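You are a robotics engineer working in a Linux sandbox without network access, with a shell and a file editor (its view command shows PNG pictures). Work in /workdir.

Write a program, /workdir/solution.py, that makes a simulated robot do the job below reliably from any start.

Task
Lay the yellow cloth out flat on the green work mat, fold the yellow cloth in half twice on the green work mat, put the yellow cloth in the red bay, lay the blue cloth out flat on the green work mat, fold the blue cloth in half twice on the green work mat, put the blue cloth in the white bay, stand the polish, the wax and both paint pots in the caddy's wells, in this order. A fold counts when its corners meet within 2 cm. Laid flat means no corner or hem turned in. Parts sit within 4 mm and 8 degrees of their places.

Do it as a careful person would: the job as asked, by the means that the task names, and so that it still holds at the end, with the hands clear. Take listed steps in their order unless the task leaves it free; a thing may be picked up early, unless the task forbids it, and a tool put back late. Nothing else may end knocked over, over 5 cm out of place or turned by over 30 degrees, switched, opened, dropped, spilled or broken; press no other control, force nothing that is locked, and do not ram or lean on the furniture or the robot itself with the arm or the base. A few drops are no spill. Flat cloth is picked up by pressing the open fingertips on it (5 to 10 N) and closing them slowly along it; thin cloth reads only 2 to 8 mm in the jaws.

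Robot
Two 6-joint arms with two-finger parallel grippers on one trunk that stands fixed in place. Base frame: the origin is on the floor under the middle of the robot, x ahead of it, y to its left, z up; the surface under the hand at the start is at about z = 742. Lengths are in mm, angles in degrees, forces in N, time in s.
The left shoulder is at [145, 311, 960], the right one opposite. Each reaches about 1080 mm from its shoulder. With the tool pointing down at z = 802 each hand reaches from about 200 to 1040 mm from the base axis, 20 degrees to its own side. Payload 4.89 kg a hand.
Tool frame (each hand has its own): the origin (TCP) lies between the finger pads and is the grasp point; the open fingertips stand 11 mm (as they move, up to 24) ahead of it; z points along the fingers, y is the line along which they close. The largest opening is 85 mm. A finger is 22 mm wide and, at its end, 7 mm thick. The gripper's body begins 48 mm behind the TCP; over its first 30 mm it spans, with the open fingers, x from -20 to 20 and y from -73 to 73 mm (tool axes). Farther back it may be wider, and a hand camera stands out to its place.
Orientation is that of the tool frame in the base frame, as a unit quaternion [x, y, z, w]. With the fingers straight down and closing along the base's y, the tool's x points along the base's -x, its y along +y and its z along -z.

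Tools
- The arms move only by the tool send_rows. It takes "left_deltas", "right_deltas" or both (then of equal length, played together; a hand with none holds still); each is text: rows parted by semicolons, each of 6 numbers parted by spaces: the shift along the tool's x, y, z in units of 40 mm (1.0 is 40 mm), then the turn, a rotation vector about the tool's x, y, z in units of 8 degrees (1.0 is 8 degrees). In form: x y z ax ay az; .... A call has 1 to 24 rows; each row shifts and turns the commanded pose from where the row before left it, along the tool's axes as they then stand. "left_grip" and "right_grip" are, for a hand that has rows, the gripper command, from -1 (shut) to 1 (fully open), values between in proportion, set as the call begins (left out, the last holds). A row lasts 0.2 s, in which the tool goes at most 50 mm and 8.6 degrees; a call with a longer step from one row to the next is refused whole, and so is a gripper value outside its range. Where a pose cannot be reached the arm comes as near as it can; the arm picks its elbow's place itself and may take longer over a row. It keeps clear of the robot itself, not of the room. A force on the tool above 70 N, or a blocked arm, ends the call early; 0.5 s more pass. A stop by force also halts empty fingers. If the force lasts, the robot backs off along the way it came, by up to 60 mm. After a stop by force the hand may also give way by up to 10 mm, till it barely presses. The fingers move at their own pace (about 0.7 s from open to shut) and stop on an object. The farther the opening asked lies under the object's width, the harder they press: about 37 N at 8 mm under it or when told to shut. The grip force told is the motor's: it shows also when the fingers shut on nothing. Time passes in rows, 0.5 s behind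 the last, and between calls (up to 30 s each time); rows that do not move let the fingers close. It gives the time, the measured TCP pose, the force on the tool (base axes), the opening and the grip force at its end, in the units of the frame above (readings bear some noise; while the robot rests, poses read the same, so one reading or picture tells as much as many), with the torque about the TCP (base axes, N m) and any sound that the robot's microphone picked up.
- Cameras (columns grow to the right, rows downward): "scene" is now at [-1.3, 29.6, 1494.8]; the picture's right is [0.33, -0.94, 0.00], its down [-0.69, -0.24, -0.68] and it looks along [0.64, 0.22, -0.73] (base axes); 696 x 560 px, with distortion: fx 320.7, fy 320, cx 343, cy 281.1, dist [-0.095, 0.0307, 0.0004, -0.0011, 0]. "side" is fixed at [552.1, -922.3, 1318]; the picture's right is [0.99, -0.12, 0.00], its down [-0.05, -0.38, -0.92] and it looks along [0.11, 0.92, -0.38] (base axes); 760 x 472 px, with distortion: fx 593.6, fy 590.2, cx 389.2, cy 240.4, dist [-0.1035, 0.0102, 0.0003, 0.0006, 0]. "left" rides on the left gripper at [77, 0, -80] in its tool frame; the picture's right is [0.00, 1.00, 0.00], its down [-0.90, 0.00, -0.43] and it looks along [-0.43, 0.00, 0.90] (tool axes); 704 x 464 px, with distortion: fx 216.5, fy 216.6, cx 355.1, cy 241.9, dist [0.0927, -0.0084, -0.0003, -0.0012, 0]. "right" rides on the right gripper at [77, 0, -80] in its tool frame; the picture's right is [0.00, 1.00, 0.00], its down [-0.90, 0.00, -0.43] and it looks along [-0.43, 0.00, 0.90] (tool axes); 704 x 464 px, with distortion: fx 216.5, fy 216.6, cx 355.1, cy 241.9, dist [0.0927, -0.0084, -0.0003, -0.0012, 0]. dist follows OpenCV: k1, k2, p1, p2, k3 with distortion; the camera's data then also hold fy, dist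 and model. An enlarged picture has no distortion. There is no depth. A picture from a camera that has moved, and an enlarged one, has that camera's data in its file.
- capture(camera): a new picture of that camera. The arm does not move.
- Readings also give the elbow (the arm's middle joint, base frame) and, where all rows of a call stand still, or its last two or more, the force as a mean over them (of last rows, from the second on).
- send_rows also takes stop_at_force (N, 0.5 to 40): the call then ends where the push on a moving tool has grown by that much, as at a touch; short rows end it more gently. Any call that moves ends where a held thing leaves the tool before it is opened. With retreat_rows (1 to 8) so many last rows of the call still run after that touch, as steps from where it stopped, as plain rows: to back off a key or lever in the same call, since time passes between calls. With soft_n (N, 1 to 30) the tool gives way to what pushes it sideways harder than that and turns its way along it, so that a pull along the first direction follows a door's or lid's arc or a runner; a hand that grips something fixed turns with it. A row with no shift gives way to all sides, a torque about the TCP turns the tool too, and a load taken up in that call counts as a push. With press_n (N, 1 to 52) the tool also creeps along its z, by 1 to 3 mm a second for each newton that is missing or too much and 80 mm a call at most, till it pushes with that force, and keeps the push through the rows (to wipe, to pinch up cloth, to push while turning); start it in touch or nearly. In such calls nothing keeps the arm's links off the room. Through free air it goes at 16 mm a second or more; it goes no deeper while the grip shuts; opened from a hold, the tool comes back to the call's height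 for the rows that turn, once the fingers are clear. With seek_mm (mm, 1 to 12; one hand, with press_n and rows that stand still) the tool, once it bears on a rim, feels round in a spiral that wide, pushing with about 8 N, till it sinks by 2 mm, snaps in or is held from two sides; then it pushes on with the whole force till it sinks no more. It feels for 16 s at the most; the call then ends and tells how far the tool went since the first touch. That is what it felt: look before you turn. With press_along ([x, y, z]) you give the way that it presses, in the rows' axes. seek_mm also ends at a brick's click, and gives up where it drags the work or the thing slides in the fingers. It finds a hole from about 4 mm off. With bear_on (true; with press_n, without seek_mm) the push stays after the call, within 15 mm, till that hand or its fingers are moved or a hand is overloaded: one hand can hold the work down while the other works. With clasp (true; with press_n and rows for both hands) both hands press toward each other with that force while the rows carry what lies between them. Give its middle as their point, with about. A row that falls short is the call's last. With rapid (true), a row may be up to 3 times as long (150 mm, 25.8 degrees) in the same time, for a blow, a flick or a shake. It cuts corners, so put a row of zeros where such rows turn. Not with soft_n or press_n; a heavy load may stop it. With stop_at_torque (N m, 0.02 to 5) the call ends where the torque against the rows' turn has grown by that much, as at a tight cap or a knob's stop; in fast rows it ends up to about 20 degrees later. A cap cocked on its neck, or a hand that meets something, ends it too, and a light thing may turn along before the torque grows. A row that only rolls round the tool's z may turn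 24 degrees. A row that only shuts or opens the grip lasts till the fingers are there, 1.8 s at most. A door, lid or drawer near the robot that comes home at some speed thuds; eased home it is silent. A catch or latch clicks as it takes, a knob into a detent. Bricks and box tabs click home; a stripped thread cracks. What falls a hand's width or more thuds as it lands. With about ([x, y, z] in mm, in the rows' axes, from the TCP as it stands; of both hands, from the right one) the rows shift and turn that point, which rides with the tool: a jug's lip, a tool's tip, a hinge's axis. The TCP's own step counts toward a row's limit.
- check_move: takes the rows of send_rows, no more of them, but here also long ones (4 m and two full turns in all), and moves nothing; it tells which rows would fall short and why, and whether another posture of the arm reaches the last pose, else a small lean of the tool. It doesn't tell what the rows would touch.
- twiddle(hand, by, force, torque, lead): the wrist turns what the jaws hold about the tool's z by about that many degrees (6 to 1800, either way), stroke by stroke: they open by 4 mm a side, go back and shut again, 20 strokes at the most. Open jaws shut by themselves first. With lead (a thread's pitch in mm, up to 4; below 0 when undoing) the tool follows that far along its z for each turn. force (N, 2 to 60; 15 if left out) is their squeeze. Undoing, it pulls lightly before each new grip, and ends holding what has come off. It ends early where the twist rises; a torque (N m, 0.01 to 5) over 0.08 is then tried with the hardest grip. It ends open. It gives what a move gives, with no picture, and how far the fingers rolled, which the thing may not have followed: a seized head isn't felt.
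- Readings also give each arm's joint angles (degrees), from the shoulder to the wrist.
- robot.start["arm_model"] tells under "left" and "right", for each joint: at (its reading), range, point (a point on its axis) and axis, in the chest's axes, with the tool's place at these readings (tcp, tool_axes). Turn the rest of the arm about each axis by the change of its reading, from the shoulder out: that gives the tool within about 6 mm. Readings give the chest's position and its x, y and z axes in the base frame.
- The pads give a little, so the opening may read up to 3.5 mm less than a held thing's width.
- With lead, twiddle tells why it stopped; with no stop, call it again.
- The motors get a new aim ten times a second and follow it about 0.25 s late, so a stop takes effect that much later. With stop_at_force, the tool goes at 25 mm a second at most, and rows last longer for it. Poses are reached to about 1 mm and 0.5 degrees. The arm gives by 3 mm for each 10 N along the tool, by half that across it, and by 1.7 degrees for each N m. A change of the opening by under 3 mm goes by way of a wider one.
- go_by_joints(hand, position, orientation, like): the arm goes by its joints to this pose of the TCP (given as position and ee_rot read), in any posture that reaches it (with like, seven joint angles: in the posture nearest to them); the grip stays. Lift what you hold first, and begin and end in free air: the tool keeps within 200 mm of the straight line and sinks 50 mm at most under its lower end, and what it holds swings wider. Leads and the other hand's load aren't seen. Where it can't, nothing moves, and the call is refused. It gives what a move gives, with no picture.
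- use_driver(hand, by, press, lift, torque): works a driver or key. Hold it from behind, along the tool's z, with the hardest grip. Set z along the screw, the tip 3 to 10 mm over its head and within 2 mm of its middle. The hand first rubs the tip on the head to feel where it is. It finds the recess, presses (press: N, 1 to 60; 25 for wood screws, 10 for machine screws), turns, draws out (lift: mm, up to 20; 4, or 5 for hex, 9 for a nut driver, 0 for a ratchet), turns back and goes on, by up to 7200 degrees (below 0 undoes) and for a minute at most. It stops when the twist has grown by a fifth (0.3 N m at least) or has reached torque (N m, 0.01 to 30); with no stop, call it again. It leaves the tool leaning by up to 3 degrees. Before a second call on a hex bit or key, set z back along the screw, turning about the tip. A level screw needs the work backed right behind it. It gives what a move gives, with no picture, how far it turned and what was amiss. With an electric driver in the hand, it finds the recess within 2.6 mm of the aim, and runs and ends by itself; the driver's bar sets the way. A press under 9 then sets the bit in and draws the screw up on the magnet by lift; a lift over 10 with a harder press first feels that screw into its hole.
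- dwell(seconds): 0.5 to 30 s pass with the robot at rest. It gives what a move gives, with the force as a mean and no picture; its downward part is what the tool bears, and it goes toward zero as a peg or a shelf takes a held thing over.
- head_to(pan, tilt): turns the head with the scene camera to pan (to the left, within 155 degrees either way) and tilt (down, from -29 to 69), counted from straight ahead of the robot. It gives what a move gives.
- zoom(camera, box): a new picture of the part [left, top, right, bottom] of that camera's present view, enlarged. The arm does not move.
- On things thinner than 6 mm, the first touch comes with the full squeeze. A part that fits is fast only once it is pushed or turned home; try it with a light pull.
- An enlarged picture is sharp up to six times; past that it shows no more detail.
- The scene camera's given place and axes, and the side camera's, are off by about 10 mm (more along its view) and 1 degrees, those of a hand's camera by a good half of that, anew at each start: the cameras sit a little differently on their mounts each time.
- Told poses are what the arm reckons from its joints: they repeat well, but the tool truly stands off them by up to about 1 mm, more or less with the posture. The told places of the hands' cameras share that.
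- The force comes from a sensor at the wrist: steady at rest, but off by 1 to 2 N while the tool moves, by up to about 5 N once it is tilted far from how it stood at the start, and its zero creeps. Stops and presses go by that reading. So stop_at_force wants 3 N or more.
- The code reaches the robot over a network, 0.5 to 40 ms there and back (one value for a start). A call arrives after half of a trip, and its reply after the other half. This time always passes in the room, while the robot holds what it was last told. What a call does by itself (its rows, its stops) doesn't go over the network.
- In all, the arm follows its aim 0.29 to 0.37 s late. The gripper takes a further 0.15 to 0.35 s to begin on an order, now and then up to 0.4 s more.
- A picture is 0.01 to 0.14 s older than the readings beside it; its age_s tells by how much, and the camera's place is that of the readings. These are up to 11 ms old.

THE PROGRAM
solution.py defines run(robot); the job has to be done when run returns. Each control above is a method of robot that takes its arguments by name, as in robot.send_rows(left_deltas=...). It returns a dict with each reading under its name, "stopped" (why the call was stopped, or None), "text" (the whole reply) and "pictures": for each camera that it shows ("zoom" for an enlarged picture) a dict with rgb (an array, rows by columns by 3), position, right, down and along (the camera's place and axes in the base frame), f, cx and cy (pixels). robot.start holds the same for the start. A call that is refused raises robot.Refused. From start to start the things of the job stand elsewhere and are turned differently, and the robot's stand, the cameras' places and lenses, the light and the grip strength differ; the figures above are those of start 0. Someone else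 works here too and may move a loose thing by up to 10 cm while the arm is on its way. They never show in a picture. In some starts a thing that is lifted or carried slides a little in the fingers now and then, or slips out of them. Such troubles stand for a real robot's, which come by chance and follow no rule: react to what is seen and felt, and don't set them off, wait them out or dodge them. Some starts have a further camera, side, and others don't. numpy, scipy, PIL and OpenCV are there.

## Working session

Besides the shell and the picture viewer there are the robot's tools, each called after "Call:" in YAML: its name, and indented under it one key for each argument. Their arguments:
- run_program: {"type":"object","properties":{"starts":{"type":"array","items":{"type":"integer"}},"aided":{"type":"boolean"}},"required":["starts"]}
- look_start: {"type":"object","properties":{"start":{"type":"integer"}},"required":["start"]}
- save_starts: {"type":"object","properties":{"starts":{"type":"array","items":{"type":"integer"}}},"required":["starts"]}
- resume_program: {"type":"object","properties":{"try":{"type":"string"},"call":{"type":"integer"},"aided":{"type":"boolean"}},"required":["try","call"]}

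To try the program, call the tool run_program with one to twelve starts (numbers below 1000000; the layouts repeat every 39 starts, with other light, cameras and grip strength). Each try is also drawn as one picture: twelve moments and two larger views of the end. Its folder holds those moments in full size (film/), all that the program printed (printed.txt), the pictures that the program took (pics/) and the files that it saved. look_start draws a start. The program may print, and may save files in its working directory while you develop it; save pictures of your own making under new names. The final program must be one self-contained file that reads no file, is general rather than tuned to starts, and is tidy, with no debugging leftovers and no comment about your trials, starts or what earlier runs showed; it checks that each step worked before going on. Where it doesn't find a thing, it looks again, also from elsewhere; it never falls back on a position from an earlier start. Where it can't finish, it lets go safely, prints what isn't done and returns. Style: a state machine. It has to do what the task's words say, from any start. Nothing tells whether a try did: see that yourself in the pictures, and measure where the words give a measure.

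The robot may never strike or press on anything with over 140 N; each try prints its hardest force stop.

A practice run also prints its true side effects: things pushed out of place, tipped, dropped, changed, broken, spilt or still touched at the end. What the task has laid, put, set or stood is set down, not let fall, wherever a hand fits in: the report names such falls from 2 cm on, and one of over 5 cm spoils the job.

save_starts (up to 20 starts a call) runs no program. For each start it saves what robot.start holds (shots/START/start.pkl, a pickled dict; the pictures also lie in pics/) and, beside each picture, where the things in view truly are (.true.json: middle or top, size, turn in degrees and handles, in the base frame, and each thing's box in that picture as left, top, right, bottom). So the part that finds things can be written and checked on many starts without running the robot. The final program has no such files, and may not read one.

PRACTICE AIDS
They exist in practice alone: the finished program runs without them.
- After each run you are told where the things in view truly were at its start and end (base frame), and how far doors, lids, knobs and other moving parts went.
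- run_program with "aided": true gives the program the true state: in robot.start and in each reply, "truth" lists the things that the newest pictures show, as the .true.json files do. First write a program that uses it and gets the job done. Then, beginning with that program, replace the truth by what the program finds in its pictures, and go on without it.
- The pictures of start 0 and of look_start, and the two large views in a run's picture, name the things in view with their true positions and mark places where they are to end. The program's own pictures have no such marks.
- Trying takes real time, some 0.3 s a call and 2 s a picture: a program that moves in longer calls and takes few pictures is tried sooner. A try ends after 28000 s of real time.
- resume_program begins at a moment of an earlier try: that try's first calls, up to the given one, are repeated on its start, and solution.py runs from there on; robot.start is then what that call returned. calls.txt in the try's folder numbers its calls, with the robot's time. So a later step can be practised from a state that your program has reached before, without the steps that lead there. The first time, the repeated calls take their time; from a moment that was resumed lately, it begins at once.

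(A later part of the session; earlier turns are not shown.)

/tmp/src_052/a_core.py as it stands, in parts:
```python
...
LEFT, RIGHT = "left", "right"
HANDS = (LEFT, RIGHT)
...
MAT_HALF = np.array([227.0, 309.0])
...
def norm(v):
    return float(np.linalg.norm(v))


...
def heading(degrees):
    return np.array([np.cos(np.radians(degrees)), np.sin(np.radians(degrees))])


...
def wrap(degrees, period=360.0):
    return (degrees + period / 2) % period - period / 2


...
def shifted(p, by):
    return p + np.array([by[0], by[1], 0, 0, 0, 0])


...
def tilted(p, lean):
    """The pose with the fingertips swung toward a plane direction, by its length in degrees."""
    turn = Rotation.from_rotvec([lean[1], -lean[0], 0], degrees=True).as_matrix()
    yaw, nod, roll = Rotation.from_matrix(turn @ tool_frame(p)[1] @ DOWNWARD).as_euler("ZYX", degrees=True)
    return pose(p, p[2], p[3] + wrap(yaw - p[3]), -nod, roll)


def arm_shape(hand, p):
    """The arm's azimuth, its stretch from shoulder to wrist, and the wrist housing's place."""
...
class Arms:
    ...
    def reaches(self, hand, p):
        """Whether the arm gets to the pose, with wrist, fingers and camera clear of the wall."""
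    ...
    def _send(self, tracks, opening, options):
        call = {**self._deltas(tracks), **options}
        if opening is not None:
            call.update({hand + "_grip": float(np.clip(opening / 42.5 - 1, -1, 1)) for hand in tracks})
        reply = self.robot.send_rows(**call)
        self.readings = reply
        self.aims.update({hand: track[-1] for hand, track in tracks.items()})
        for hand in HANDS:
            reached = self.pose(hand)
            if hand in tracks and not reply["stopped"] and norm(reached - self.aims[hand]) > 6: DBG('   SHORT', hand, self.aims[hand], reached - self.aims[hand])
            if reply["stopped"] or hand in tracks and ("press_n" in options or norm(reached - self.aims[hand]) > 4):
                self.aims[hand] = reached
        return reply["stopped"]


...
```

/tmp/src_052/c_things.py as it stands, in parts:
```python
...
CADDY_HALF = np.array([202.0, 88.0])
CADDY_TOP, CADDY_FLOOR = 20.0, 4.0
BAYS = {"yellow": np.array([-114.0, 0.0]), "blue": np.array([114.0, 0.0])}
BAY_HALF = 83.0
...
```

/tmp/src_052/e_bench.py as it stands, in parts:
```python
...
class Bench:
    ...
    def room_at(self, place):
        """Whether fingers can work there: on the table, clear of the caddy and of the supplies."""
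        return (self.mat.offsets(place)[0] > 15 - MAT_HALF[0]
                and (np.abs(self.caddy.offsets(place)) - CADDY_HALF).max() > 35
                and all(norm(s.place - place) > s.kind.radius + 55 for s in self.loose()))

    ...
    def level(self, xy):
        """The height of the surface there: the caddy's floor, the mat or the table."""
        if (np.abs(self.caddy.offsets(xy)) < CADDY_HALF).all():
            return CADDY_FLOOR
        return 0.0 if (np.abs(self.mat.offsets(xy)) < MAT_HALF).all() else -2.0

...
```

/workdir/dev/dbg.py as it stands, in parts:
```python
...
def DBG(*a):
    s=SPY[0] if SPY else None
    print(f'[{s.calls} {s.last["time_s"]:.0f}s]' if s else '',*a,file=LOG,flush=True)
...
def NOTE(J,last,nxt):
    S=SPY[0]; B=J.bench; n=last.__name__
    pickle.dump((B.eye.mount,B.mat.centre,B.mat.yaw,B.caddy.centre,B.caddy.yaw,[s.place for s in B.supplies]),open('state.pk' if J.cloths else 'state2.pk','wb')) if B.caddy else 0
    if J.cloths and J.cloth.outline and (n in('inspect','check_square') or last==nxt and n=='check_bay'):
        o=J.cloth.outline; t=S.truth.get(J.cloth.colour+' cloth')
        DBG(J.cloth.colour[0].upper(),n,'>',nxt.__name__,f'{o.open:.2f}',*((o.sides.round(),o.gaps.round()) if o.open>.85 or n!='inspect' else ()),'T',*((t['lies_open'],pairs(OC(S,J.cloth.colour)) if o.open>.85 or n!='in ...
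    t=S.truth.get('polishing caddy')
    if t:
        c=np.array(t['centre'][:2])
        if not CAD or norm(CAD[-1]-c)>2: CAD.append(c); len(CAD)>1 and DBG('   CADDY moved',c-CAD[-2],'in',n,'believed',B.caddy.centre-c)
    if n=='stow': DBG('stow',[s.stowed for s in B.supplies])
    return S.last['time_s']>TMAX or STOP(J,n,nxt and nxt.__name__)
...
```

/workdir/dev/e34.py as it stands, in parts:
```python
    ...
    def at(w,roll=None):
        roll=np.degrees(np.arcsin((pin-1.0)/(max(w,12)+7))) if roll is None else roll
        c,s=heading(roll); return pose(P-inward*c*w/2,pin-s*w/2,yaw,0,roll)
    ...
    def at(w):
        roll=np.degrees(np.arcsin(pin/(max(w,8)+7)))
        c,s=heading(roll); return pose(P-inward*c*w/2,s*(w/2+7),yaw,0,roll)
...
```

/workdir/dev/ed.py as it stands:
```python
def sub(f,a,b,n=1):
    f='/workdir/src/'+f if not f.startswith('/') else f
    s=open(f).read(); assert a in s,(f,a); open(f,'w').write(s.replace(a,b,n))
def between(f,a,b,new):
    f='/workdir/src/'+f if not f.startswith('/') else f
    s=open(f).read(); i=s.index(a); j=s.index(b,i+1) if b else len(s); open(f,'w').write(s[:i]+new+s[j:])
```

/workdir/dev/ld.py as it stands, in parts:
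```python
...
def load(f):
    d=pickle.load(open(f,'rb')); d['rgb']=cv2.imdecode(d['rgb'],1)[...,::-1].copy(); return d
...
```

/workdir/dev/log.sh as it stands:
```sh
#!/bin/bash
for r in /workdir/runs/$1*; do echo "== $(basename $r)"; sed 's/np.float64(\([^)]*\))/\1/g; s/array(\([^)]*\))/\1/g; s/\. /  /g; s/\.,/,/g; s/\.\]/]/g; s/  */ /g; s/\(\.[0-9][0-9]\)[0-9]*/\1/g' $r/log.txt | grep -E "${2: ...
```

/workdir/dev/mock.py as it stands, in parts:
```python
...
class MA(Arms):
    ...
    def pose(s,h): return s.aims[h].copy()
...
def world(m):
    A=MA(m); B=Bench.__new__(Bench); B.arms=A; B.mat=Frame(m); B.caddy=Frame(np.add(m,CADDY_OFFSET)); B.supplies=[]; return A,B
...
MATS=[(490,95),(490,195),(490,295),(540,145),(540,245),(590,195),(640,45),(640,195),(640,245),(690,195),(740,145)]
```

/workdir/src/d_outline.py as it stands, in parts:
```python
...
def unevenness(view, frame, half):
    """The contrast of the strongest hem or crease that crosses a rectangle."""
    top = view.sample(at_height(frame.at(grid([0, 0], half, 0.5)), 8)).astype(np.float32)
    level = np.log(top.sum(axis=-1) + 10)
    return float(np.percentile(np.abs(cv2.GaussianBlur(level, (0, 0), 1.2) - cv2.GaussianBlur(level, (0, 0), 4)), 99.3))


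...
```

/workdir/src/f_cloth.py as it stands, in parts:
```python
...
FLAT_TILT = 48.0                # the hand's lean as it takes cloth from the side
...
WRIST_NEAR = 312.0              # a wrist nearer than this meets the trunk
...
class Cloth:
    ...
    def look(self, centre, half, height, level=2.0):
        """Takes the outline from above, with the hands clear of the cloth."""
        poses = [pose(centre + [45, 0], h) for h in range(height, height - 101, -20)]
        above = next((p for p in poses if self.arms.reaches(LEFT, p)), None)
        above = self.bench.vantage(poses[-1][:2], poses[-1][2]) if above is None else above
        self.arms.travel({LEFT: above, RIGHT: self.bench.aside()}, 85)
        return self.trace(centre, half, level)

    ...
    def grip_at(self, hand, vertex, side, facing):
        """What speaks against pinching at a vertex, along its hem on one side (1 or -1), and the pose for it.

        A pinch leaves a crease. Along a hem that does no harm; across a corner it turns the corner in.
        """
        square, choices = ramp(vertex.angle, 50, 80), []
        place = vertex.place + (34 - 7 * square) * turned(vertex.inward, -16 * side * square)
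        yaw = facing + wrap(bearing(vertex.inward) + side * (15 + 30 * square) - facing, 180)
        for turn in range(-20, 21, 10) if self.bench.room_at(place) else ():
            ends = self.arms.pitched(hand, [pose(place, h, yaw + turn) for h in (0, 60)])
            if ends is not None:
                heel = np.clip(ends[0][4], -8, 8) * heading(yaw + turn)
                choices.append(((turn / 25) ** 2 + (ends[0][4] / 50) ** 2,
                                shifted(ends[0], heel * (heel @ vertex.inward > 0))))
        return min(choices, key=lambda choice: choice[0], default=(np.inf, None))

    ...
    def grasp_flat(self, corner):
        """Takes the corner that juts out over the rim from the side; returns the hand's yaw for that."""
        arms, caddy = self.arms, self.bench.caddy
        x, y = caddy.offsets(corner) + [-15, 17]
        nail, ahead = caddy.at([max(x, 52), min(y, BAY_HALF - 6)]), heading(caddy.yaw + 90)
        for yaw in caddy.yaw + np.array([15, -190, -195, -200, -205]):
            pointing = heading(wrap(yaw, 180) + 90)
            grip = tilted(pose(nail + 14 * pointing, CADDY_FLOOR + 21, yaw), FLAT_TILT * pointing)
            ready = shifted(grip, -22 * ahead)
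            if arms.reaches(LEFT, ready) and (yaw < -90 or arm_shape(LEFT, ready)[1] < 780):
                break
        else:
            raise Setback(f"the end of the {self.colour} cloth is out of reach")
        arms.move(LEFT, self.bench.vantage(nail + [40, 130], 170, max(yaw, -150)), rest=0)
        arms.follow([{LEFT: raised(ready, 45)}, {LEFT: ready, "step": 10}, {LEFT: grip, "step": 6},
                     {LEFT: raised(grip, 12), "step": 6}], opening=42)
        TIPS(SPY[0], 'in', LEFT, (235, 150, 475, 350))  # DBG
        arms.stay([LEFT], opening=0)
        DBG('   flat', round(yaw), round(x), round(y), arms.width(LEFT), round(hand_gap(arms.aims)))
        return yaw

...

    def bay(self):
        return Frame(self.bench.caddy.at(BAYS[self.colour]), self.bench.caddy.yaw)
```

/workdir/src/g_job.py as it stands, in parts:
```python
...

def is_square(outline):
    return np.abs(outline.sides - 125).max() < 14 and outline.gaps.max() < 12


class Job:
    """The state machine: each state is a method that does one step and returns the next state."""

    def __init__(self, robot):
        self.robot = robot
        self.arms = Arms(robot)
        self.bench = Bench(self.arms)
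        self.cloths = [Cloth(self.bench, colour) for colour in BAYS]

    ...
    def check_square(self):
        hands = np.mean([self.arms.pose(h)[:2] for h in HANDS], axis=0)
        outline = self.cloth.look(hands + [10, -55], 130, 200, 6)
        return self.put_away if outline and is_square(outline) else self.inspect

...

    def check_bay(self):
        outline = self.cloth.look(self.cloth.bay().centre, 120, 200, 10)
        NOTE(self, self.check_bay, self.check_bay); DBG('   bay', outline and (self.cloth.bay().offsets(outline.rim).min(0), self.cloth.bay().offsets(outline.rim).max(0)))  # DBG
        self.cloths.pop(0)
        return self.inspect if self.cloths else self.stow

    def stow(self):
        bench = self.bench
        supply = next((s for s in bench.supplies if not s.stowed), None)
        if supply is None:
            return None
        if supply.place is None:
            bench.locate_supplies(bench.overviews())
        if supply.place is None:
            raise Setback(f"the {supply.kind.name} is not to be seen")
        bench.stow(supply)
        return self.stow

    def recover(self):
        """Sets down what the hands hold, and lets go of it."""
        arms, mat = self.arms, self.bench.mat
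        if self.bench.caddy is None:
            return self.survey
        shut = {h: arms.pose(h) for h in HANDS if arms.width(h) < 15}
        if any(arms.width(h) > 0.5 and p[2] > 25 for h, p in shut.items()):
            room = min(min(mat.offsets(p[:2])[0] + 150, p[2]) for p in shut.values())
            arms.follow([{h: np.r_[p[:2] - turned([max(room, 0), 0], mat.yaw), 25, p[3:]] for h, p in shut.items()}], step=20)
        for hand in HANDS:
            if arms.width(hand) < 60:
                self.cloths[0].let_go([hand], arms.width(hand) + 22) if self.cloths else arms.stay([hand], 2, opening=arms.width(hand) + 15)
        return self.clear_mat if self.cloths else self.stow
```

```bash
cd /workdir && cat > /tmp/t.py <<'EOF'
exec(open('/workdir/dev/mock.py').read())
for m in MATS:
    A,B=world(m); caddy=B.caddy
    hems_x = max(82, WRIST_NEAR + 312 - B.caddy.centre[0])
    out=[]
    nail, ahead = caddy.at([hems_x-16, 76]), heading(caddy.yaw + 90)
    for yaw in [15,5,-5,-15,-25,-190,-195,-200,-205,-210,-215]:
        pointing = heading(wrap(yaw, 180) + 90)
        grip = tilted(pose(nail + 14 * pointing, CADDY_FLOOR + 21, yaw), FLAT_TILT * pointing)
        ready = shifted(grip, -22 * ahead)
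        out.append(f"{yaw}:{arm_shape(LEFT,ready)[1]:.0f}{'' if A.reaches(LEFT,ready) else '!'}")
    print(m,*out)
EOF
python3 /tmp/t.py
```

```text
(490, 95) 15:791 5:770 -5:744 -15:713 -25:680 -190:729 -195:713 -200:697 -205:680 -210:663 -215:646
(490, 195) 15:717 5:693 -5:664 -15:632 -25:598 -190:649 -195:632 -200:615 -205:598 -210:581 -215:565!
(490, 295) 15:649 5:622 -5:590 -15:557 -25:523 -190:574 -195:557 -200:540 -205:523! -210:507! -215:492!
(540, 145) 15:761 5:738 -5:710 -15:679 -25:645 -190:695 -195:679 -200:662 -205:645 -210:628 -215:611!
(540, 245) 15:691 5:665 -5:634 -15:601 -25:567 -190:618 -195:601 -200:584 -205:567 -210:551! -215:535!
(590, 195) 15:763 5:737 -5:707 -15:674 -25:640 -190:691 -195:674 -200:657 -205:640 -210:623! -215:607!
(640, 45) 15:905! 5:882! -5:854! -15:822! -25:789 -190:839! -195:822! -200:806! -205:789 -210:771 -215:754!
(640, 195) 15:801 5:774 -5:744 -15:710 -25:676 -190:727 -195:710 -200:693 -205:676 -210:659! -215:644!
(640, 245) 15:770 5:742 -5:710 -15:676 -25:642 -190:693 -195:676 -200:659 -205:642! -210:626! -215:611!
(690, 195) 15:841! 5:813! -5:782 -15:748 -25:714 -190:765 -195:748 -200:731 -205:714! -210:697! -215:682!
(740, 145) 15:912! 5:885! -5:853! -15:819! -25:785 -190:837! -195:819! -200:802 -205:785 -210:769! -215:753!
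```

```bash
cd /workdir && python3 - <<'EOF'
import pickle
s=pickle.load(open('/workdir/shots/0/start.pkl','rb'))
m=s['arm_model']['left']
print(m.keys() if isinstance(m,dict) else m)
print([j['range'] for j in m['joints']] if 'joints' in m else m)
EOF
cat > /tmp/p.py <<'EOF'
exec(open('/workdir/dev/ed.py').read())
sub('f_cloth.py','np.array([15, -190, -195, -200, -205])','np.r_[15, -190:-211:-2]')
sub('f_cloth.py','max(82, WRIST_NEAR','max(78, WRIST_NEAR')
EOF
python3 /tmp/p.py; dev/log.sh 052 "bay" 200 | grep -v "==" | head -20;  dev/log.sh 063 "." 200 | tail -12
```

```text
dict_keys(['at', 'range', 'point', 'axis', 'slides', 'tcp', 'tool_axes'])
{'at': [-37.94, -3.89, 0.0, 112.73, 108.8, 89.92, -37.93], 'range': [[-170.0, 170.0], [-95.0, 112.0], [0.0, 0.0], [2.0, 164.0], [-66.0, 273.0], [-170.0, 170.0], [-175.0, 175.0]], 'point': [[60.0, 420.0, 0.0], [144.9, 311.2, 0.0], [144.9, 311.2, 0.0], [41.6, 396.8, 424.0], [334.2, 624.9, 297.4], [412.3, 524.7, 297.4], [491.1, 586.1, 197.3]], 'axis': [[0.0, 0.0, -1.0], [-0.6149, 0.7886, 0.0], [0.0, 0.0, 0.0], [-0.6149, 0.7886, 0.0], [0.6149, -0.7886, 0.0], [0.7886, 0.6149, -0.0008], [-0.0002, 0.0016, 1.0]], 'slides': [False, False, False, False, False, False, False], 'tcp': [491.2, 585.8, 55.3], 'tool_axes': [[-1.0, -0.0001, -0.0002], [-0.0001, 1.0, -0.0016], [0.0002, -0.0016, -1.0]]}
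[167 336s] Y check_bay > check_bay 0.28 [130 147 155 130] [ 8 3 29 6] T 0.28 [ 9 41 38 3 36 8]
[167 336s] bay ([-84.2, -60.1], [62.9, 81.1])
[712 1378s] Y check_bay > check_bay 0.28 [123 155 154 127] [ 6 5 28 5] T 0.28 [10 38 35 4 32 7]
[712 1378s] bay ([-83.2, -59.2], [61.8, 83.9])
[163 327s] Y check_bay > check_bay 0.26 [127 141 131 120] [ 1 3 13 0] T 0.27 [ 1 7 34 28 8 27]
[163 327s] bay ([-64, -60], [66, 78])
[462 981s] B check_bay > check_bay 0.27 [132 150 145 123] [ 5 2 33 0] T 0.27 [36 27 5 34 29 28]
[462 981s] bay ([-69.1, -63 ], [69.6, 79.7])
[143 287s] Y check_bay > check_bay 0.26 [127 129 129 130] [1 3 4 6] T 0.25 [ 3 22 19 7 22 8]
[143 287s] bay ([-66.1, -61 ], [64, 69])
[526 1098s] B check_bay > check_bay 0.26 [131 130 126 122] [1 5 8 2] T 0.25 [85 83 15 5 20 85]
[526 1098s] bay ([-67, -58], [64 , 71.9])
== 063_start10
[9 326s] -0.65 [ 1.6 -1.3 -1.1 -0 0 -0 ]
[10 326s] down 30.4 [ 0.1 -0.3 5.2] 13 [[83, 291, 3], [86, 304, 1], [86, 301, 3], [82, 294, 3]]
[12 328s] w25 25.5 [-0.5 -1.1 6 ] 13 [[83, 291, 3], [86, 304, 1], [86, 301, 3], [82, 294, 3]]
[14 329s] w20 19.7 [-0.1 -1.6 4.9] 14 [[83, 290, 3], [86, 304, 1], [86, 300, 3], [82, 293, 3]]
[16 330s] w15 13.6 [ 0.4 -2 4.3] 13 [[83, 290, 3], [86, 303, 1], [86, 300, 3], [82, 293, 3]]
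[18 332s] w10 9.6 [-0.1 -2.8 4.4] 15 [[83, 290, 3], [87, 304, 1], [86, 300, 3], [82, 293, 3]]
[20 333s] w0 3.2 [ 0.3 -2.5 4.4] 14 [[84, 292, 3], [88, 305, 1], [88, 301, 3], [84, 295, 3]]
[22 336s] up 3.2 [ 0.3 -2.3 0.8] 9 [[51, 193, 4], [59, 198, 4], [57, 196, 5], [52, 196, 4]]
[24 341s] rim 3.2 [ 0 -0.7 -1.3] 7 [[-51, 140, 3], [-49, 147, 3], [-49, 144, 4], [-52, 142, 3]]
[26 344s] in 3.2 [ 0.1 -0.8 -0.3] 4 [[-57, 70, 8], [-54, 73, 9], [-55, 71, 10], [-58, 73, 8]]
[31 350s] end 84.7 [ 0.7 -0.2 0.4] 4 [[-57, 70, 8], [-54, 73, 9], [-55, 71, 10], [-58, 73, 8]]
```

```bash
cd /workdir && for r in 052 053 06; do dev/log.sh $r "SHORT|TEXT|SETBACK" 230; done | grep -B1 -v "==" | grep -v "^--" | head -50
```

```text
== 052_start0
[138 248s] SETBACK spread the fingers missed the cloth ([626, 382, 1, -50, 0, 0], 1.6) ([628, 183, 21, 56, 0, -0], 30.0)
[233 466s] SETBACK spread the fingers missed the cloth ([516, 431, 25, 32, 0, -0], 30.4) ([660, 280, 3, 109, 8, 0], 1.9)
== 052_start10
[109 201s] TEXT ["left hand out of reach, approached as far as the arm can: row 3 (row 3: the arm would meet the robot's body; short by 5.0 mm and 0.0 degrees)"]
[109 201s] SHORT left [465.9 387.1 60.1 -97.7 13 30.9] [ 1.5 -0.6 -29.3 0.2 -0.1 -0.2]
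[109 201s] SHORT right [466.3 158 58.5 103 21.5 -32.5] [ 0.1 -1.2 -26.1 -0.1 -0.3 0 ]
[229 462s] TEXT ["left hand out of reach, approached as far as the arm can: row 3 (row 3: the arm would meet the robot's body; short by 8.0 mm and 0.0 degrees)"]
[229 462s] SHORT left [465.9 370.2 60.1 -97.7 13 30.9] [ 3.1 -0.7 -31.1 0.4 -0 -0.2]
[229 462s] SHORT right [466.4 174.8 58.5 103 21.5 -32.5] [ -1.3 1.1 -24.3 -0.1 0 -0.1]
[250 500s] SETBACK spread the fingers missed the cloth ([ 451, 365, 2, -133, -0, 0], 1.7) ([493, 164, 20, 169, -0, 0], 29.9)
[270 549s] TEXT ["left hand out of reach, approached as far as the arm can: row 3 (row 3: the arm would meet the robot's body; short by 8.0 mm and 0.0 degrees)"]
[270 549s] SHORT left [465.9 373.4 60.1 -97.7 13 30.9] [ 3.2 -0.9 -31.9 0.1 -0.3 -0 ]
[270 549s] SHORT right [466.4 171.6 58.5 103 21.5 -32.5] [ -0.3 -1 -24.5 0 0.2 0.2]
[288 589s] TEXT ["left hand out of reach, approached as far as the arm can: row 3 (row 3: the arm would meet the robot's body; short by 8.0 mm and 0.0 degrees)"]
[288 589s] SHORT left [465.9 370.5 60.1 -97.7 13 30.9] [ 3.5 -3.3 -30.7 0.5 -0.1 -0.1]
[288 589s] SHORT right [466.4 174.5 58.5 103 21.5 -32.5] [ -0.7 -0.8 -24.6 -0.1 -0.2 0.1]
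[308 631s] TEXT ["left hand out of reach, approached as far as the arm can: row 3 (row 3: the arm would meet the robot's body; short by 6.0 mm and 0.0 degrees)"]
[308 631s] SHORT left [465.9 376.6 60.1 -97.7 13 30.9] [ 3.7 -2.1 -31 -0.1 0 0 ]
[308 631s] SHORT right [466.4 168.4 58.5 103 21.5 -32.5] [ -1.4 -1.8 -24 0.1 -0 0.2]
[328 673s] TEXT ["left hand out of reach, approached as far as the arm can: row 3 (row 3: the arm would meet the robot's body; short by 6.0 mm and 0.0 degrees)"]
[328 673s] SHORT left [465.9 376.7 60.1 -97.7 13 30.9] [ 4.5 -2.6 -32 0.3 0 0.1]
[328 673s] SHORT right [466.4 168.3 58.5 103 21.5 -32.5] [ -1 -0.1 -23.6 0.2 0 0.1]
[346 711s] TEXT ["left hand out of reach, approached as far as the arm can: row 3 (row 3: the arm would meet the robot's body; short by 5.0 mm and 0.0 degrees)"]
[346 711s] SHORT left [465.9 385.8 60.1 -97.7 13 30.9] [ 2 1 -28.4 -0.1 -0.1 -0.2]
[346 711s] SHORT right [466.3 159.2 58.5 103 21.5 -32.5] [ -0.2 -2.1 -26.3 0.2 -0.4 -0.1]
[364 749s] TEXT ["left hand out of reach, approached as far as the arm can: row 3 (row 3: the arm would meet the robot's body; short by 4.0 mm and 0.0 degrees)"]
[364 749s] SHORT left [465.9 389.7 60.1 -97.7 13 30.9] [ 1.5 0.5 -28.4 -0.3 0 -0 ]
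[364 749s] SHORT right [466.3 155.3 58.5 103 21.5 -32.5] [ -0.9 -1.7 -24.7 0.1 0.1 -0 ]
[407 846s] TEXT ["left hand out of reach, approached as far as the arm can: row 3 (row 3: the arm would meet the robot's body; short by 4.0 mm and 0.0 degrees)"]
[407 846s] SHORT left [465.9 391.8 60.1 -97.7 13 30.9] [ 2.3 0.1 -29 0.2 -0 -0.1]
[407 846s] SHORT right [466.3 153.2 58.5 103 21.5 -32.5] [ -0.2 -0.7 -25.3 -0.1 -0.3 0 ]
[443 930s] SETBACK spread the blue cloth is not in the fingers ([750, 375, 285, -90, 15, -0], 2.0) ([749, 173, 282, 90, 25, -0], 0.0)
[481 1012s] SHORT left [750.4 384.7 285 -90.1 15 0 ] [ 0.6 -0.1 -8.3 0.2 -0.1 -0.7]
[528 1112s] TEXT ["left hand out of reach, approached as far as the arm can: row 3 (row 3: the arm would meet the robot's body; short by 5.0 mm and 0.0 degrees)"]
[528 1112s] SHORT left [465.9 391 60.1 -97.7 13 30.9] [ 3 -0.3 -30.1 0.2 -0.3 0.2]
[528 1112s] SHORT right [466.3 154 58.5 103 21.5 -32.5] [ -0 -0.4 -25.4 -0 0.2 0 ]
[567 1206s] TEXT ["left hand out of reach, approached as far as the arm can: row 3 (row 3: the arm would meet the robot's body; short by 5.0 mm and 0.0 degrees)"]
[567 1206s] SHORT left [465.9 388.2 60.1 -97.7 13 30.9] [ 1.9 -1.4 -29.6 0 0.3 0.1]
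[567 1206s] SHORT right [466.3 156.8 58.5 103 21.5 -32.5] [ 0.2 -0.5 -25.2 -0.2 0 0.1]
[610 1307s] TEXT ["left hand out of reach, approached as far as the arm can: row 3 (row 3: the arm would meet the robot's body; short by 5.0 mm and 0.0 degrees)"]
[610 1307s] SHORT left [465.9 388.9 60.1 -97.7 13 30.9] [ 2.7 -2.1 -30.6 0 0.2 0.2]
[610 1307s] SHORT right [466.3 156.1 58.5 103 21.5 -32.5] [ -0.8 -3.6 -24.8 -0 -0.4 0.4]
[652 1401s] TEXT ["left hand out of reach, approached as far as the arm can: row 3 (row 3: the arm would meet the robot's body; short by 4.0 mm and 0.0 degrees)"]
[652 1401s] SHORT left [465.9 391.6 60.1 -97.7 13 30.9] [ 1.5 0.7 -28.4 -0.1 0.2 0.1]
[652 1401s] SHORT right [466.3 153.4 58.5 103 21.5 -32.5] [ -0.5 -2.6 -25 0.1 -0 0.2]
== 052_start12
[365 721s] SETBACK spread the fingers missed the cloth ([ 381, 487, 25, -121, -0, 0], 29.9) ([369, 257, 1, 115, 0, -0], 1.7)
== 052_start17
[147 279s] TEXT ['stopped in row 20 (left hand): the held thing left the tool; the commanded pose is now the measured one']
```

```bash
cd /workdir && cat > /tmp/p.py <<'EOF'
exec(open('/workdir/dev/ed.py').read())
sub('a_core.py','''        for hand in HANDS:
            reached = self.pose(hand)
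            if hand in tracks and not''','''        short = max(norm(self.pose(hand)[:3] - self.aims[hand][:3]) for hand in tracks)
        for hand in HANDS:
            reached = self.pose(hand)
            if hand in tracks and not''')
sub('a_core.py','''hand in tracks and ("press_n" in options or norm(reached - self.aims[hand]) > 4):
                self.aims[hand] = reached
        return reply["stopped"]''','''hand in tracks and norm(reached - self.aims[hand]) > 4:
                self.aims[hand] = reached
        return reply["stopped"] or ("an arm fell short of its aim" if short > 20 else None)''')
sub('e_bench.py','''        """Whether fingers can work there: on the table, clear of the caddy and of the supplies."""
        return (self.mat.offsets(place)[0] > 15 - MAT_HALF[0]
                and (np.abs(self.caddy.offsets(place)) - CADDY_HALF).max() > 35
''','''        """Whether fingers can work there: on the table, clear of the caddy's walls and of the supplies."""
        offsets = self.caddy.offsets(place)
        in_bay = min(np.abs(offsets - bay).max() for bay in BAYS.values()) < BAY_HALF - 35
        return (self.mat.offsets(place)[0] > 15 - MAT_HALF[0]
                and (in_bay or (np.abs(offsets) - CADDY_HALF).max() > 35)
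''')
sub('f_cloth.py','[pose(place, h, yaw + turn) for h in (0, 60)]','[pose(place, self.bench.level(place) + h, yaw + turn) for h in (0, 60)]')
sub('f_cloth.py','''    def bay(self):''','''    def unevenness(self):
        return unevenness(self.view, self.outline.frame, np.maximum(self.outline.half - 20, 10))

    def bay(self):''')
between('g_job.py','def is_square','class Job','''def is_square(cloth):
    """Whether the layers lie on one another: none sticks out, and no hem shows far inside the rim."""
    outline = cloth.outline
    return (outline is not None and np.abs(outline.sides - 125).max() < 14 and outline.gaps.max() < 12
            and cloth.unevenness() < 0.048)


''')
sub('g_job.py','''        outline = self.cloth.look(hands + [10, -55], 130, 200, 6)
        return self.put_away if outline and is_square(outline) else self.inspect''','''        self.cloth.centre = hands + [10, -55]
        self.cloth.look(self.cloth.centre, 130, 200, 6)
        return self.put_away if is_square(self.cloth) else self.inspect''')
between('g_job.py','    def check_bay','    def stow','''    def check_bay(self):
        cloth, bay = self.cloth, self.cloth.bay()
        outline = cloth.look(bay.centre, 120, 200, 10)
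        NOTE(self, self.check_bay, self.check_bay); DBG('   bay', outline and (bay.offsets(outline.rim).min(0), bay.offsets(outline.rim).max(0)))  # DBG
        if not is_square(cloth) or np.abs(bay.offsets(outline.rim)).max() > BAY_HALF + 3:
            return self.trail if outline else self.inspect
        self.cloths.pop(0)
        return self.inspect if self.cloths else self.stow

''')
sub('/workdir/dev/dbg.py',"""f'{o.open:.2f}',*((o.sides.round(),o.gaps.round()) if o.open>.85 or n!='inspect' else ()),""","""f'{o.open:.2f}',*((o.sides.round(),o.gaps.round(),f'u{100*J.cloth.unevenness():.1f}') if o.open>.85 or n!='inspect' else ()),""")
EOF
python3 /tmp/p.py; echo "TMAX=1100" > /tmp/opt.py; dev/mk.sh dev/main.py /tmp/opt.py
```

```text
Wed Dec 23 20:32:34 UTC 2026
```

Call:
run_program:
  starts: [0,5,9,12,17,22]
  aided: true

```text
start 0: the program ran to its end; ended at 1104 s after 498 calls; force stops 0; side effects: none; picture: runs/064_start0/film.png
truly, at the start (base frame, mm): yellow cloth middle [619.0, 624.0, 757.0], its own corners [[560.0, 692.0, 741.0], [588.0, 608.0, 741.0], [656.0, 532.0, 741.0], [615.0, 626.0, 762.0]], 23% lying open; green work mat top [690.0, 195.0, 742.0], turned -90.0 degrees; red bay top [589.0, 3.0, 746.0], turned -90.0 degrees; blue cloth middle [834.0, 586.0, 755.0], its own corners [[729.0, 586.0, 747.0], [820.0, 567.0, 743.0], [963.0, 546.0, 741.0], [814.0, 678.0, 742.0]], 32% lying open; white bay top [817.0, 3.0, 746.0], turned -90.0 degrees; polish bottle middle [781.0, 345.0, 786.0], turned -105.0 degrees; wax tin middle [694.0, 208.0, 760.0], turned 8.0 degrees; paint pot middle [848.0, 232.0, 762.0], turned 93.0 degrees; paint pot middle [699.0, 417.0, 762.0], turned 98.0 degrees; polishing caddy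 middle [703.0, 3.0, 752.0], turned -90.0 degrees; instruction sheet middle [585.0, -250.0, 750.0], its own corners [[473.0, -187.0, 750.0], [488.0, -335.0, 750.0], [697.0, -313.0, 750.0], [682.0, -165.0, 750.0]], 100% lying open
truly, at the end (base frame, mm): yellow cloth middle [671.0, 273.0, 743.0], its own corners [[800.0, 401.0, 743.0], [772.0, 171.0, 746.0], [546.0, 146.0, 743.0], [545.0, 401.0, 743.0]], 97% lying open; green work mat top [690.0, 195.0, 742.0], turned -90.0 degrees; red bay top [589.0, 3.0, 746.0], turned -90.0 degrees; blue cloth middle [834.0, 586.0, 755.0], its own corners [[729.0, 586.0, 747.0], [820.0, 567.0, 743.0], [963.0, 546.0, 741.0], [814.0, 678.0, 742.0]], 32% lying open; white bay top [817.0, 3.0, 746.0], turned -90.0 degrees; polish bottle middle [966.0, 303.0, 784.0], turned -105.0 degrees; wax tin middle [966.0, 143.0, 758.0], turned 8.0 degrees; paint pot middle [966.0, 222.0, 760.0], turned 93.0 degrees; paint pot middle [966.0, 383.0, 760.0], turned 98.0 degrees; polishing caddy middle [703.0, 3.0, 752.0], turned -90.0 degrees
truly, parts that move: parts scale tare button slides from 0 (shut) to 2 (open) mm: -0 at the start, -0 to -0 on the way, -0 at the end; desk lamp switch slides from 0 (shut) to 2 (open) mm: -0 at the start, -0 to -0 on the way, -0 at the end

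start 5: the program ran to its end; ended at 1101 s after 507 calls; force stops 0; side effects: none; picture: runs/064_start5/film.png
truly, at the start (base frame, mm): yellow cloth middle [487.0, 678.0, 755.0], its own corners [[399.0, 704.0, 741.0], [470.0, 665.0, 741.0], [573.0, 620.0, 741.0], [559.0, 764.0, 743.0]], 29% lying open; green work mat top [540.0, 245.0, 742.0], turned -90.0 degrees; red bay top [439.0, 53.0, 746.0], turned -90.0 degrees; blue cloth middle [705.0, 671.0, 756.0], its own corners [[615.0, 686.0, 751.0], [686.0, 616.0, 741.0], [778.0, 637.0, 779.0], [690.0, 746.0, 740.0]], 28% lying open; white bay top [667.0, 53.0, 746.0], turned -90.0 degrees; polish bottle middle [698.0, 459.0, 786.0], turned -72.0 degrees; wax tin middle [534.0, 437.0, 760.0], turned 154.0 degrees; paint pot middle [733.0, 334.0, 762.0], turned -171.0 degrees; paint pot middle [728.0, 271.0, 762.0], turned 130.0 degrees; polishing caddy middle [553.0, 53.0, 752.0], turned -90.0 degrees; instruction sheet middle [435.0, -200.0, 750.0], its own corners [[323.0, -137.0, 750.0], [338.0, -285.0, 750.0], [547.0, -263.0, 750.0], [532.0, -116.0, 750.0]], 100% lying open
truly, at the end (base frame, mm): yellow cloth middle [483.0, 323.0, 751.0], its own corners [[440.0, 441.0, 743.0], [433.0, 202.0, 752.0], [531.0, 222.0, 768.0], [436.0, 427.0, 746.0]], 44% lying open; green work mat top [540.0, 245.0, 742.0], turned -90.0 degrees; red bay top [439.0, 53.0, 746.0], turned -90.0 degrees; blue cloth middle [705.0, 671.0, 756.0], its own corners [[615.0, 686.0, 751.0], [686.0, 616.0, 741.0], [778.0, 637.0, 779.0], [690.0, 746.0, 740.0]], 28% lying open; white bay top [667.0, 53.0, 746.0], turned -90.0 degrees; polish bottle middle [815.0, 433.0, 784.0], turned -72.0 degrees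; wax tin middle [815.0, 193.0, 758.0], turned 153.0 degrees; paint pot middle [815.0, 354.0, 760.0], turned -171.0 degrees; paint pot middle [816.0, 273.0, 760.0], turned 130.0 degrees; instruction sheet middle [435.0, -200.0, 750.0], its own corners [[323.0, -137.0, 750.0], [338.0, -285.0, 750.0], [547.0, -263.0, 750.0], [532.0, -116.0, 750.0]], 100% lying open; parts scale tare button middle [629.0, -355.0, 769.0], slid to -0.0 (shut 0.0, open 2.0); polishing caddy middle [553.0, 53.0, 752.0], turned -90.0 degrees; parts scale middle [715.0, -300.0, 759.0], turned -90.0 degrees; art brush middle [700.0, -442.0, 755.0], turned -1.0 degrees
truly, parts that move: parts scale tare button slides from 0 (shut) to 2 (open) mm: -0 at the start, -0 to -0 on the way, -0 at the end

start 9: the program ran to its end; ended at 1120 s after 494 calls; force stops 0; side effects: none; picture: runs/064_start9/film.png
truly, at the start (base frame, mm): yellow cloth middle [577.0, 478.0, 757.0], its own corners [[488.0, 483.0, 753.0], [555.0, 456.0, 741.0], [635.0, 413.0, 741.0], [572.0, 491.0, 784.0]], 21% lying open; green work mat top [640.0, 45.0, 742.0], turned -90.0 degrees; red bay top [539.0, -147.0, 746.0], turned -90.0 degrees; blue cloth middle [835.0, 431.0, 754.0], its own corners [[746.0, 468.0, 741.0], [803.0, 400.0, 741.0], [932.0, 356.0, 741.0], [829.0, 525.0, 744.0]], 35% lying open; white bay top [767.0, -147.0, 746.0], turned -90.0 degrees; polish bottle middle [751.0, -18.0, 786.0], turned -68.0 degrees; wax tin middle [745.0, 46.0, 760.0], turned 97.0 degrees; paint pot middle [694.0, 103.0, 762.0], turned 69.0 degrees; paint pot middle [756.0, 197.0, 762.0], turned -164.0 degrees; polishing caddy middle [653.0, -147.0, 752.0], turned -90.0 degrees; instruction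 sheet middle [535.0, -400.0, 750.0], its own corners [[423.0, -338.0, 750.0], [438.0, -485.0, 750.0], [647.0, -463.0, 750.0], [632.0, -316.0, 750.0]], 100% lying open
truly, at the end (base frame, mm): yellow cloth middle [579.0, 122.0, 747.0], its own corners [[699.0, -5.0, 751.0], [476.0, -2.0, 742.0], [481.0, 252.0, 742.0], [690.0, 232.0, 742.0]], 87% lying open; green work mat top [640.0, 45.0, 742.0], turned -90.0 degrees; red bay top [539.0, -147.0, 746.0], turned -90.0 degrees; blue cloth middle [835.0, 431.0, 754.0], its own corners [[746.0, 468.0, 741.0], [803.0, 400.0, 741.0], [932.0, 356.0, 741.0], [829.0, 525.0, 744.0]], 35% lying open; white bay top [767.0, -147.0, 746.0], turned -90.0 degrees; polish bottle middle [915.0, -5.0, 784.0], turned -68.0 degrees; wax tin middle [917.0, 75.0, 758.0], turned 97.0 degrees; paint pot middle [917.0, 154.0, 760.0], turned 63.0 degrees; paint pot middle [916.0, 235.0, 760.0], turned -164.0 degrees; polishing caddy middle [653.0, -147.0, 752.0], turned -90.0 degrees; instruction sheet middle [535.0, -400.0, 750.0], its own corners [[423.0, -338.0, 750.0], [438.0, -485.0, 750.0], [647.0, -463.0, 750.0], [632.0, -316.0, 750.0]], 100% lying open
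truly, parts that move: parts scale tare button slides from 0 (shut) to 2 (open) mm: -0 at the start, -0 to -0 on the way, -0 at the end; desk lamp switch slides from 0 (shut) to 2 (open) mm: -0 at the start, -0 to -0 on the way, -0 at the end

start 12: the program ran to its end; ended at 1107 s after 511 calls; force stops 0; side effects: none; picture: runs/064_start12/film.png
truly, at the start (base frame, mm): yellow cloth middle [425.0, 711.0, 754.0], its own corners [[379.0, 789.0, 741.0], [395.0, 702.0, 741.0], [444.0, 616.0, 741.0], [548.0, 722.0, 744.0]], 32% lying open; green work mat top [490.0, 295.0, 742.0], turned -90.0 degrees; red bay top [389.0, 103.0, 746.0], turned -90.0 degrees; blue cloth middle [694.0, 679.0, 755.0], its own corners [[597.0, 716.0, 749.0], [680.0, 655.0, 741.0], [820.0, 611.0, 741.0], [679.0, 782.0, 745.0]], 38% lying open; white bay top [617.0, 103.0, 746.0], turned -90.0 degrees; polish bottle middle [427.0, 443.0, 786.0], turned 62.0 degrees; wax tin middle [425.0, 355.0, 760.0], turned 136.0 degrees; paint pot middle [649.0, 417.0, 762.0], turned -49.0 degrees; paint pot middle [522.0, 295.0, 762.0], turned -166.0 degrees; polishing caddy middle [503.0, 103.0, 752.0], turned -90.0 degrees; instruction sheet middle [385.0, -150.0, 750.0], its own corners [[273.0, -87.0, 750.0], [288.0, -235.0, 750.0], [497.0, -213.0, 750.0], [482.0, -66.0, 750.0]], 100% lying open
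truly, at the end (base frame, mm): yellow cloth middle [462.0, 374.0, 747.0], its own corners [[575.0, 500.0, 743.0], [397.0, 497.0, 752.0], [401.0, 247.0, 753.0], [574.0, 248.0, 743.0]], 76% lying open; green work mat top [490.0, 295.0, 742.0], turned -90.0 degrees; red bay top [389.0, 103.0, 746.0], turned -90.0 degrees; blue cloth middle [694.0, 679.0, 755.0], its own corners [[597.0, 716.0, 749.0], [680.0, 655.0, 741.0], [820.0, 611.0, 741.0], [679.0, 782.0, 745.0]], 38% lying open; white bay top [617.0, 103.0, 746.0], turned -90.0 degrees; polish bottle middle [765.0, 485.0, 784.0], turned 63.0 degrees; wax tin middle [767.0, 244.0, 758.0], turned 135.0 degrees; paint pot middle [767.0, 405.0, 760.0], turned -49.0 degrees; paint pot middle [767.0, 325.0, 760.0], turned -166.0 degrees; polishing caddy middle [503.0, 103.0, 752.0], turned -90.0 degrees; instruction sheet middle [385.0, -150.0, 750.0], its own corners [[273.0, -87.0, 750.0], [288.0, -235.0, 750.0], [497.0, -213.0, 750.0], [482.0, -66.0, 750.0]], 100% lying open
truly, parts that move: parts scale tare button slides from 0 (shut) to 2 (open) mm: -0 at the start, -0 to -0 on the way, -0 at the end

start 17: the program ran to its end; ended at 1130 s after 520 calls; force stops 0; side effects: none; picture: runs/064_start17/film.png
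truly, at the start (base frame, mm): yellow cloth middle [423.0, 618.0, 758.0], its own corners [[337.0, 656.0, 748.0], [392.0, 611.0, 741.0], [471.0, 531.0, 741.0], [515.0, 673.0, 743.0]], 26% lying open; green work mat top [490.0, 195.0, 742.0], turned -90.0 degrees; red bay top [389.0, 3.0, 746.0], turned -90.0 degrees; blue cloth middle [627.0, 607.0, 753.0], its own corners [[532.0, 633.0, 741.0], [596.0, 566.0, 741.0], [747.0, 543.0, 741.0], [613.0, 703.0, 743.0]], 36% lying open; white bay top [617.0, 3.0, 746.0], turned -90.0 degrees; polish bottle middle [559.0, 427.0, 786.0], turned 147.0 degrees; wax tin middle [624.0, 151.0, 760.0], turned -155.0 degrees; paint pot middle [632.0, 358.0, 762.0], turned -170.0 degrees; paint pot middle [477.0, 299.0, 762.0], turned -109.0 degrees; polishing caddy middle [503.0, 3.0, 752.0], turned -90.0 degrees
truly, at the end (base frame, mm): yellow cloth middle [485.0, 275.0, 746.0], its own corners [[608.0, 147.0, 743.0], [596.0, 380.0, 750.0], [382.0, 403.0, 743.0], [387.0, 151.0, 742.0]], 88% lying open; green work mat top [490.0, 195.0, 742.0], turned -90.0 degrees; red bay top [389.0, 3.0, 746.0], turned -90.0 degrees; blue cloth middle [627.0, 605.0, 752.0], its own corners [[526.0, 620.0, 741.0], [596.0, 566.0, 741.0], [747.0, 543.0, 741.0], [613.0, 703.0, 743.0]], 36% lying open; white bay top [617.0, 3.0, 746.0], turned -90.0 degrees; polish bottle middle [765.0, 386.0, 784.0], turned 147.0 degrees; wax tin middle [765.0, 144.0, 758.0], turned -155.0 degrees; paint pot middle [766.0, 306.0, 760.0], turned -170.0 degrees; paint pot middle [766.0, 226.0, 760.0], turned -109.0 degrees; polishing caddy middle [503.0, 3.0, 752.0], turned -90.0 degrees; instruction sheet middle [385.0, -250.0, 750.0], its own corners [[273.0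, -187.0, 750.0], [288.0, -335.0, 750.0], [497.0, -313.0, 750.0], [482.0, -165.0, 750.0]], 100% lying open
truly, parts that move: parts scale tare button slides from 0 (shut) to 2 (open) mm: -0 at the start, -0 to -0 on the way, -0 at the end

start 22: the program ran to its end; ended at 276 s after 158 calls; force stops 0; side effects: none; picture: runs/064_start22/film.png
truly, at the start (base frame, mm): yellow cloth middle [588.0, 637.0, 758.0], its own corners [[526.0, 697.0, 749.0], [558.0, 625.0, 741.0], [607.0, 550.0, 741.0], [576.0, 641.0, 790.0]], 21% lying open; green work mat top [640.0, 195.0, 742.0], turned -90.0 degrees; red bay top [539.0, 3.0, 746.0], turned -90.0 degrees; blue cloth middle [815.0, 591.0, 755.0], its own corners [[710.0, 599.0, 741.0], [801.0, 562.0, 741.0], [940.0, 533.0, 741.0], [796.0, 690.0, 743.0]], 36% lying open; white bay top [767.0, 3.0, 746.0], turned -90.0 degrees; polish bottle middle [826.0, 363.0, 786.0], turned 20.0 degrees; wax tin middle [788.0, 182.0, 760.0], turned -107.0 degrees; paint pot middle [697.0, 167.0, 762.0], turned 177.0 degrees; paint pot middle [721.0, 269.0, 762.0], turned 151.0 degrees; polishing caddy middle [653.0, 3.0, 752.0], turned -90.0 degrees; instruction sheet middle [535.0, -250.0, 750.0], its own corners [[423.0, -188.0, 750.0], [438.0, -335.0, 750.0], [647.0, -313.0, 750.0], [632.0, -166.0, 750.0]], 100% lying open
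truly, at the end (base frame, mm): yellow cloth middle [651.0, 269.0, 747.0], its own corners [[513.0, 363.0, 743.0], [756.0, 399.0, 743.0], [686.0, 173.0, 746.0], [564.0, 143.0, 743.0]], 73% lying open; green work mat top [640.0, 195.0, 742.0], turned -90.0 degrees; red bay top [539.0, 3.0, 746.0], turned -90.0 degrees; blue cloth middle [815.0, 591.0, 755.0], its own corners [[710.0, 599.0, 741.0], [801.0, 562.0, 741.0], [940.0, 533.0, 741.0], [796.0, 690.0, 743.0]], 36% lying open; white bay top [767.0, 3.0, 746.0], turned -90.0 degrees; polish bottle middle [915.0, 387.0, 784.0], turned 21.0 degrees; wax tin middle [915.0, 146.0, 758.0], turned -107.0 degrees; paint pot middle [916.0, 226.0, 760.0], turned 177.0 degrees; paint pot middle [915.0, 307.0, 760.0], turned 151.0 degrees; polishing caddy middle [653.0, 3.0, 752.0], turned -90.0 degrees
truly, parts that move: parts scale tare button slides from 0 (shut) to 2 (open) mm: -0 at the start, -0 to -0 on the way, -0 at the end; desk lamp switch slides from 0 (shut) to 2 (open) mm: -0 at the start, -0 to -0 on the way, -0 at the end
```

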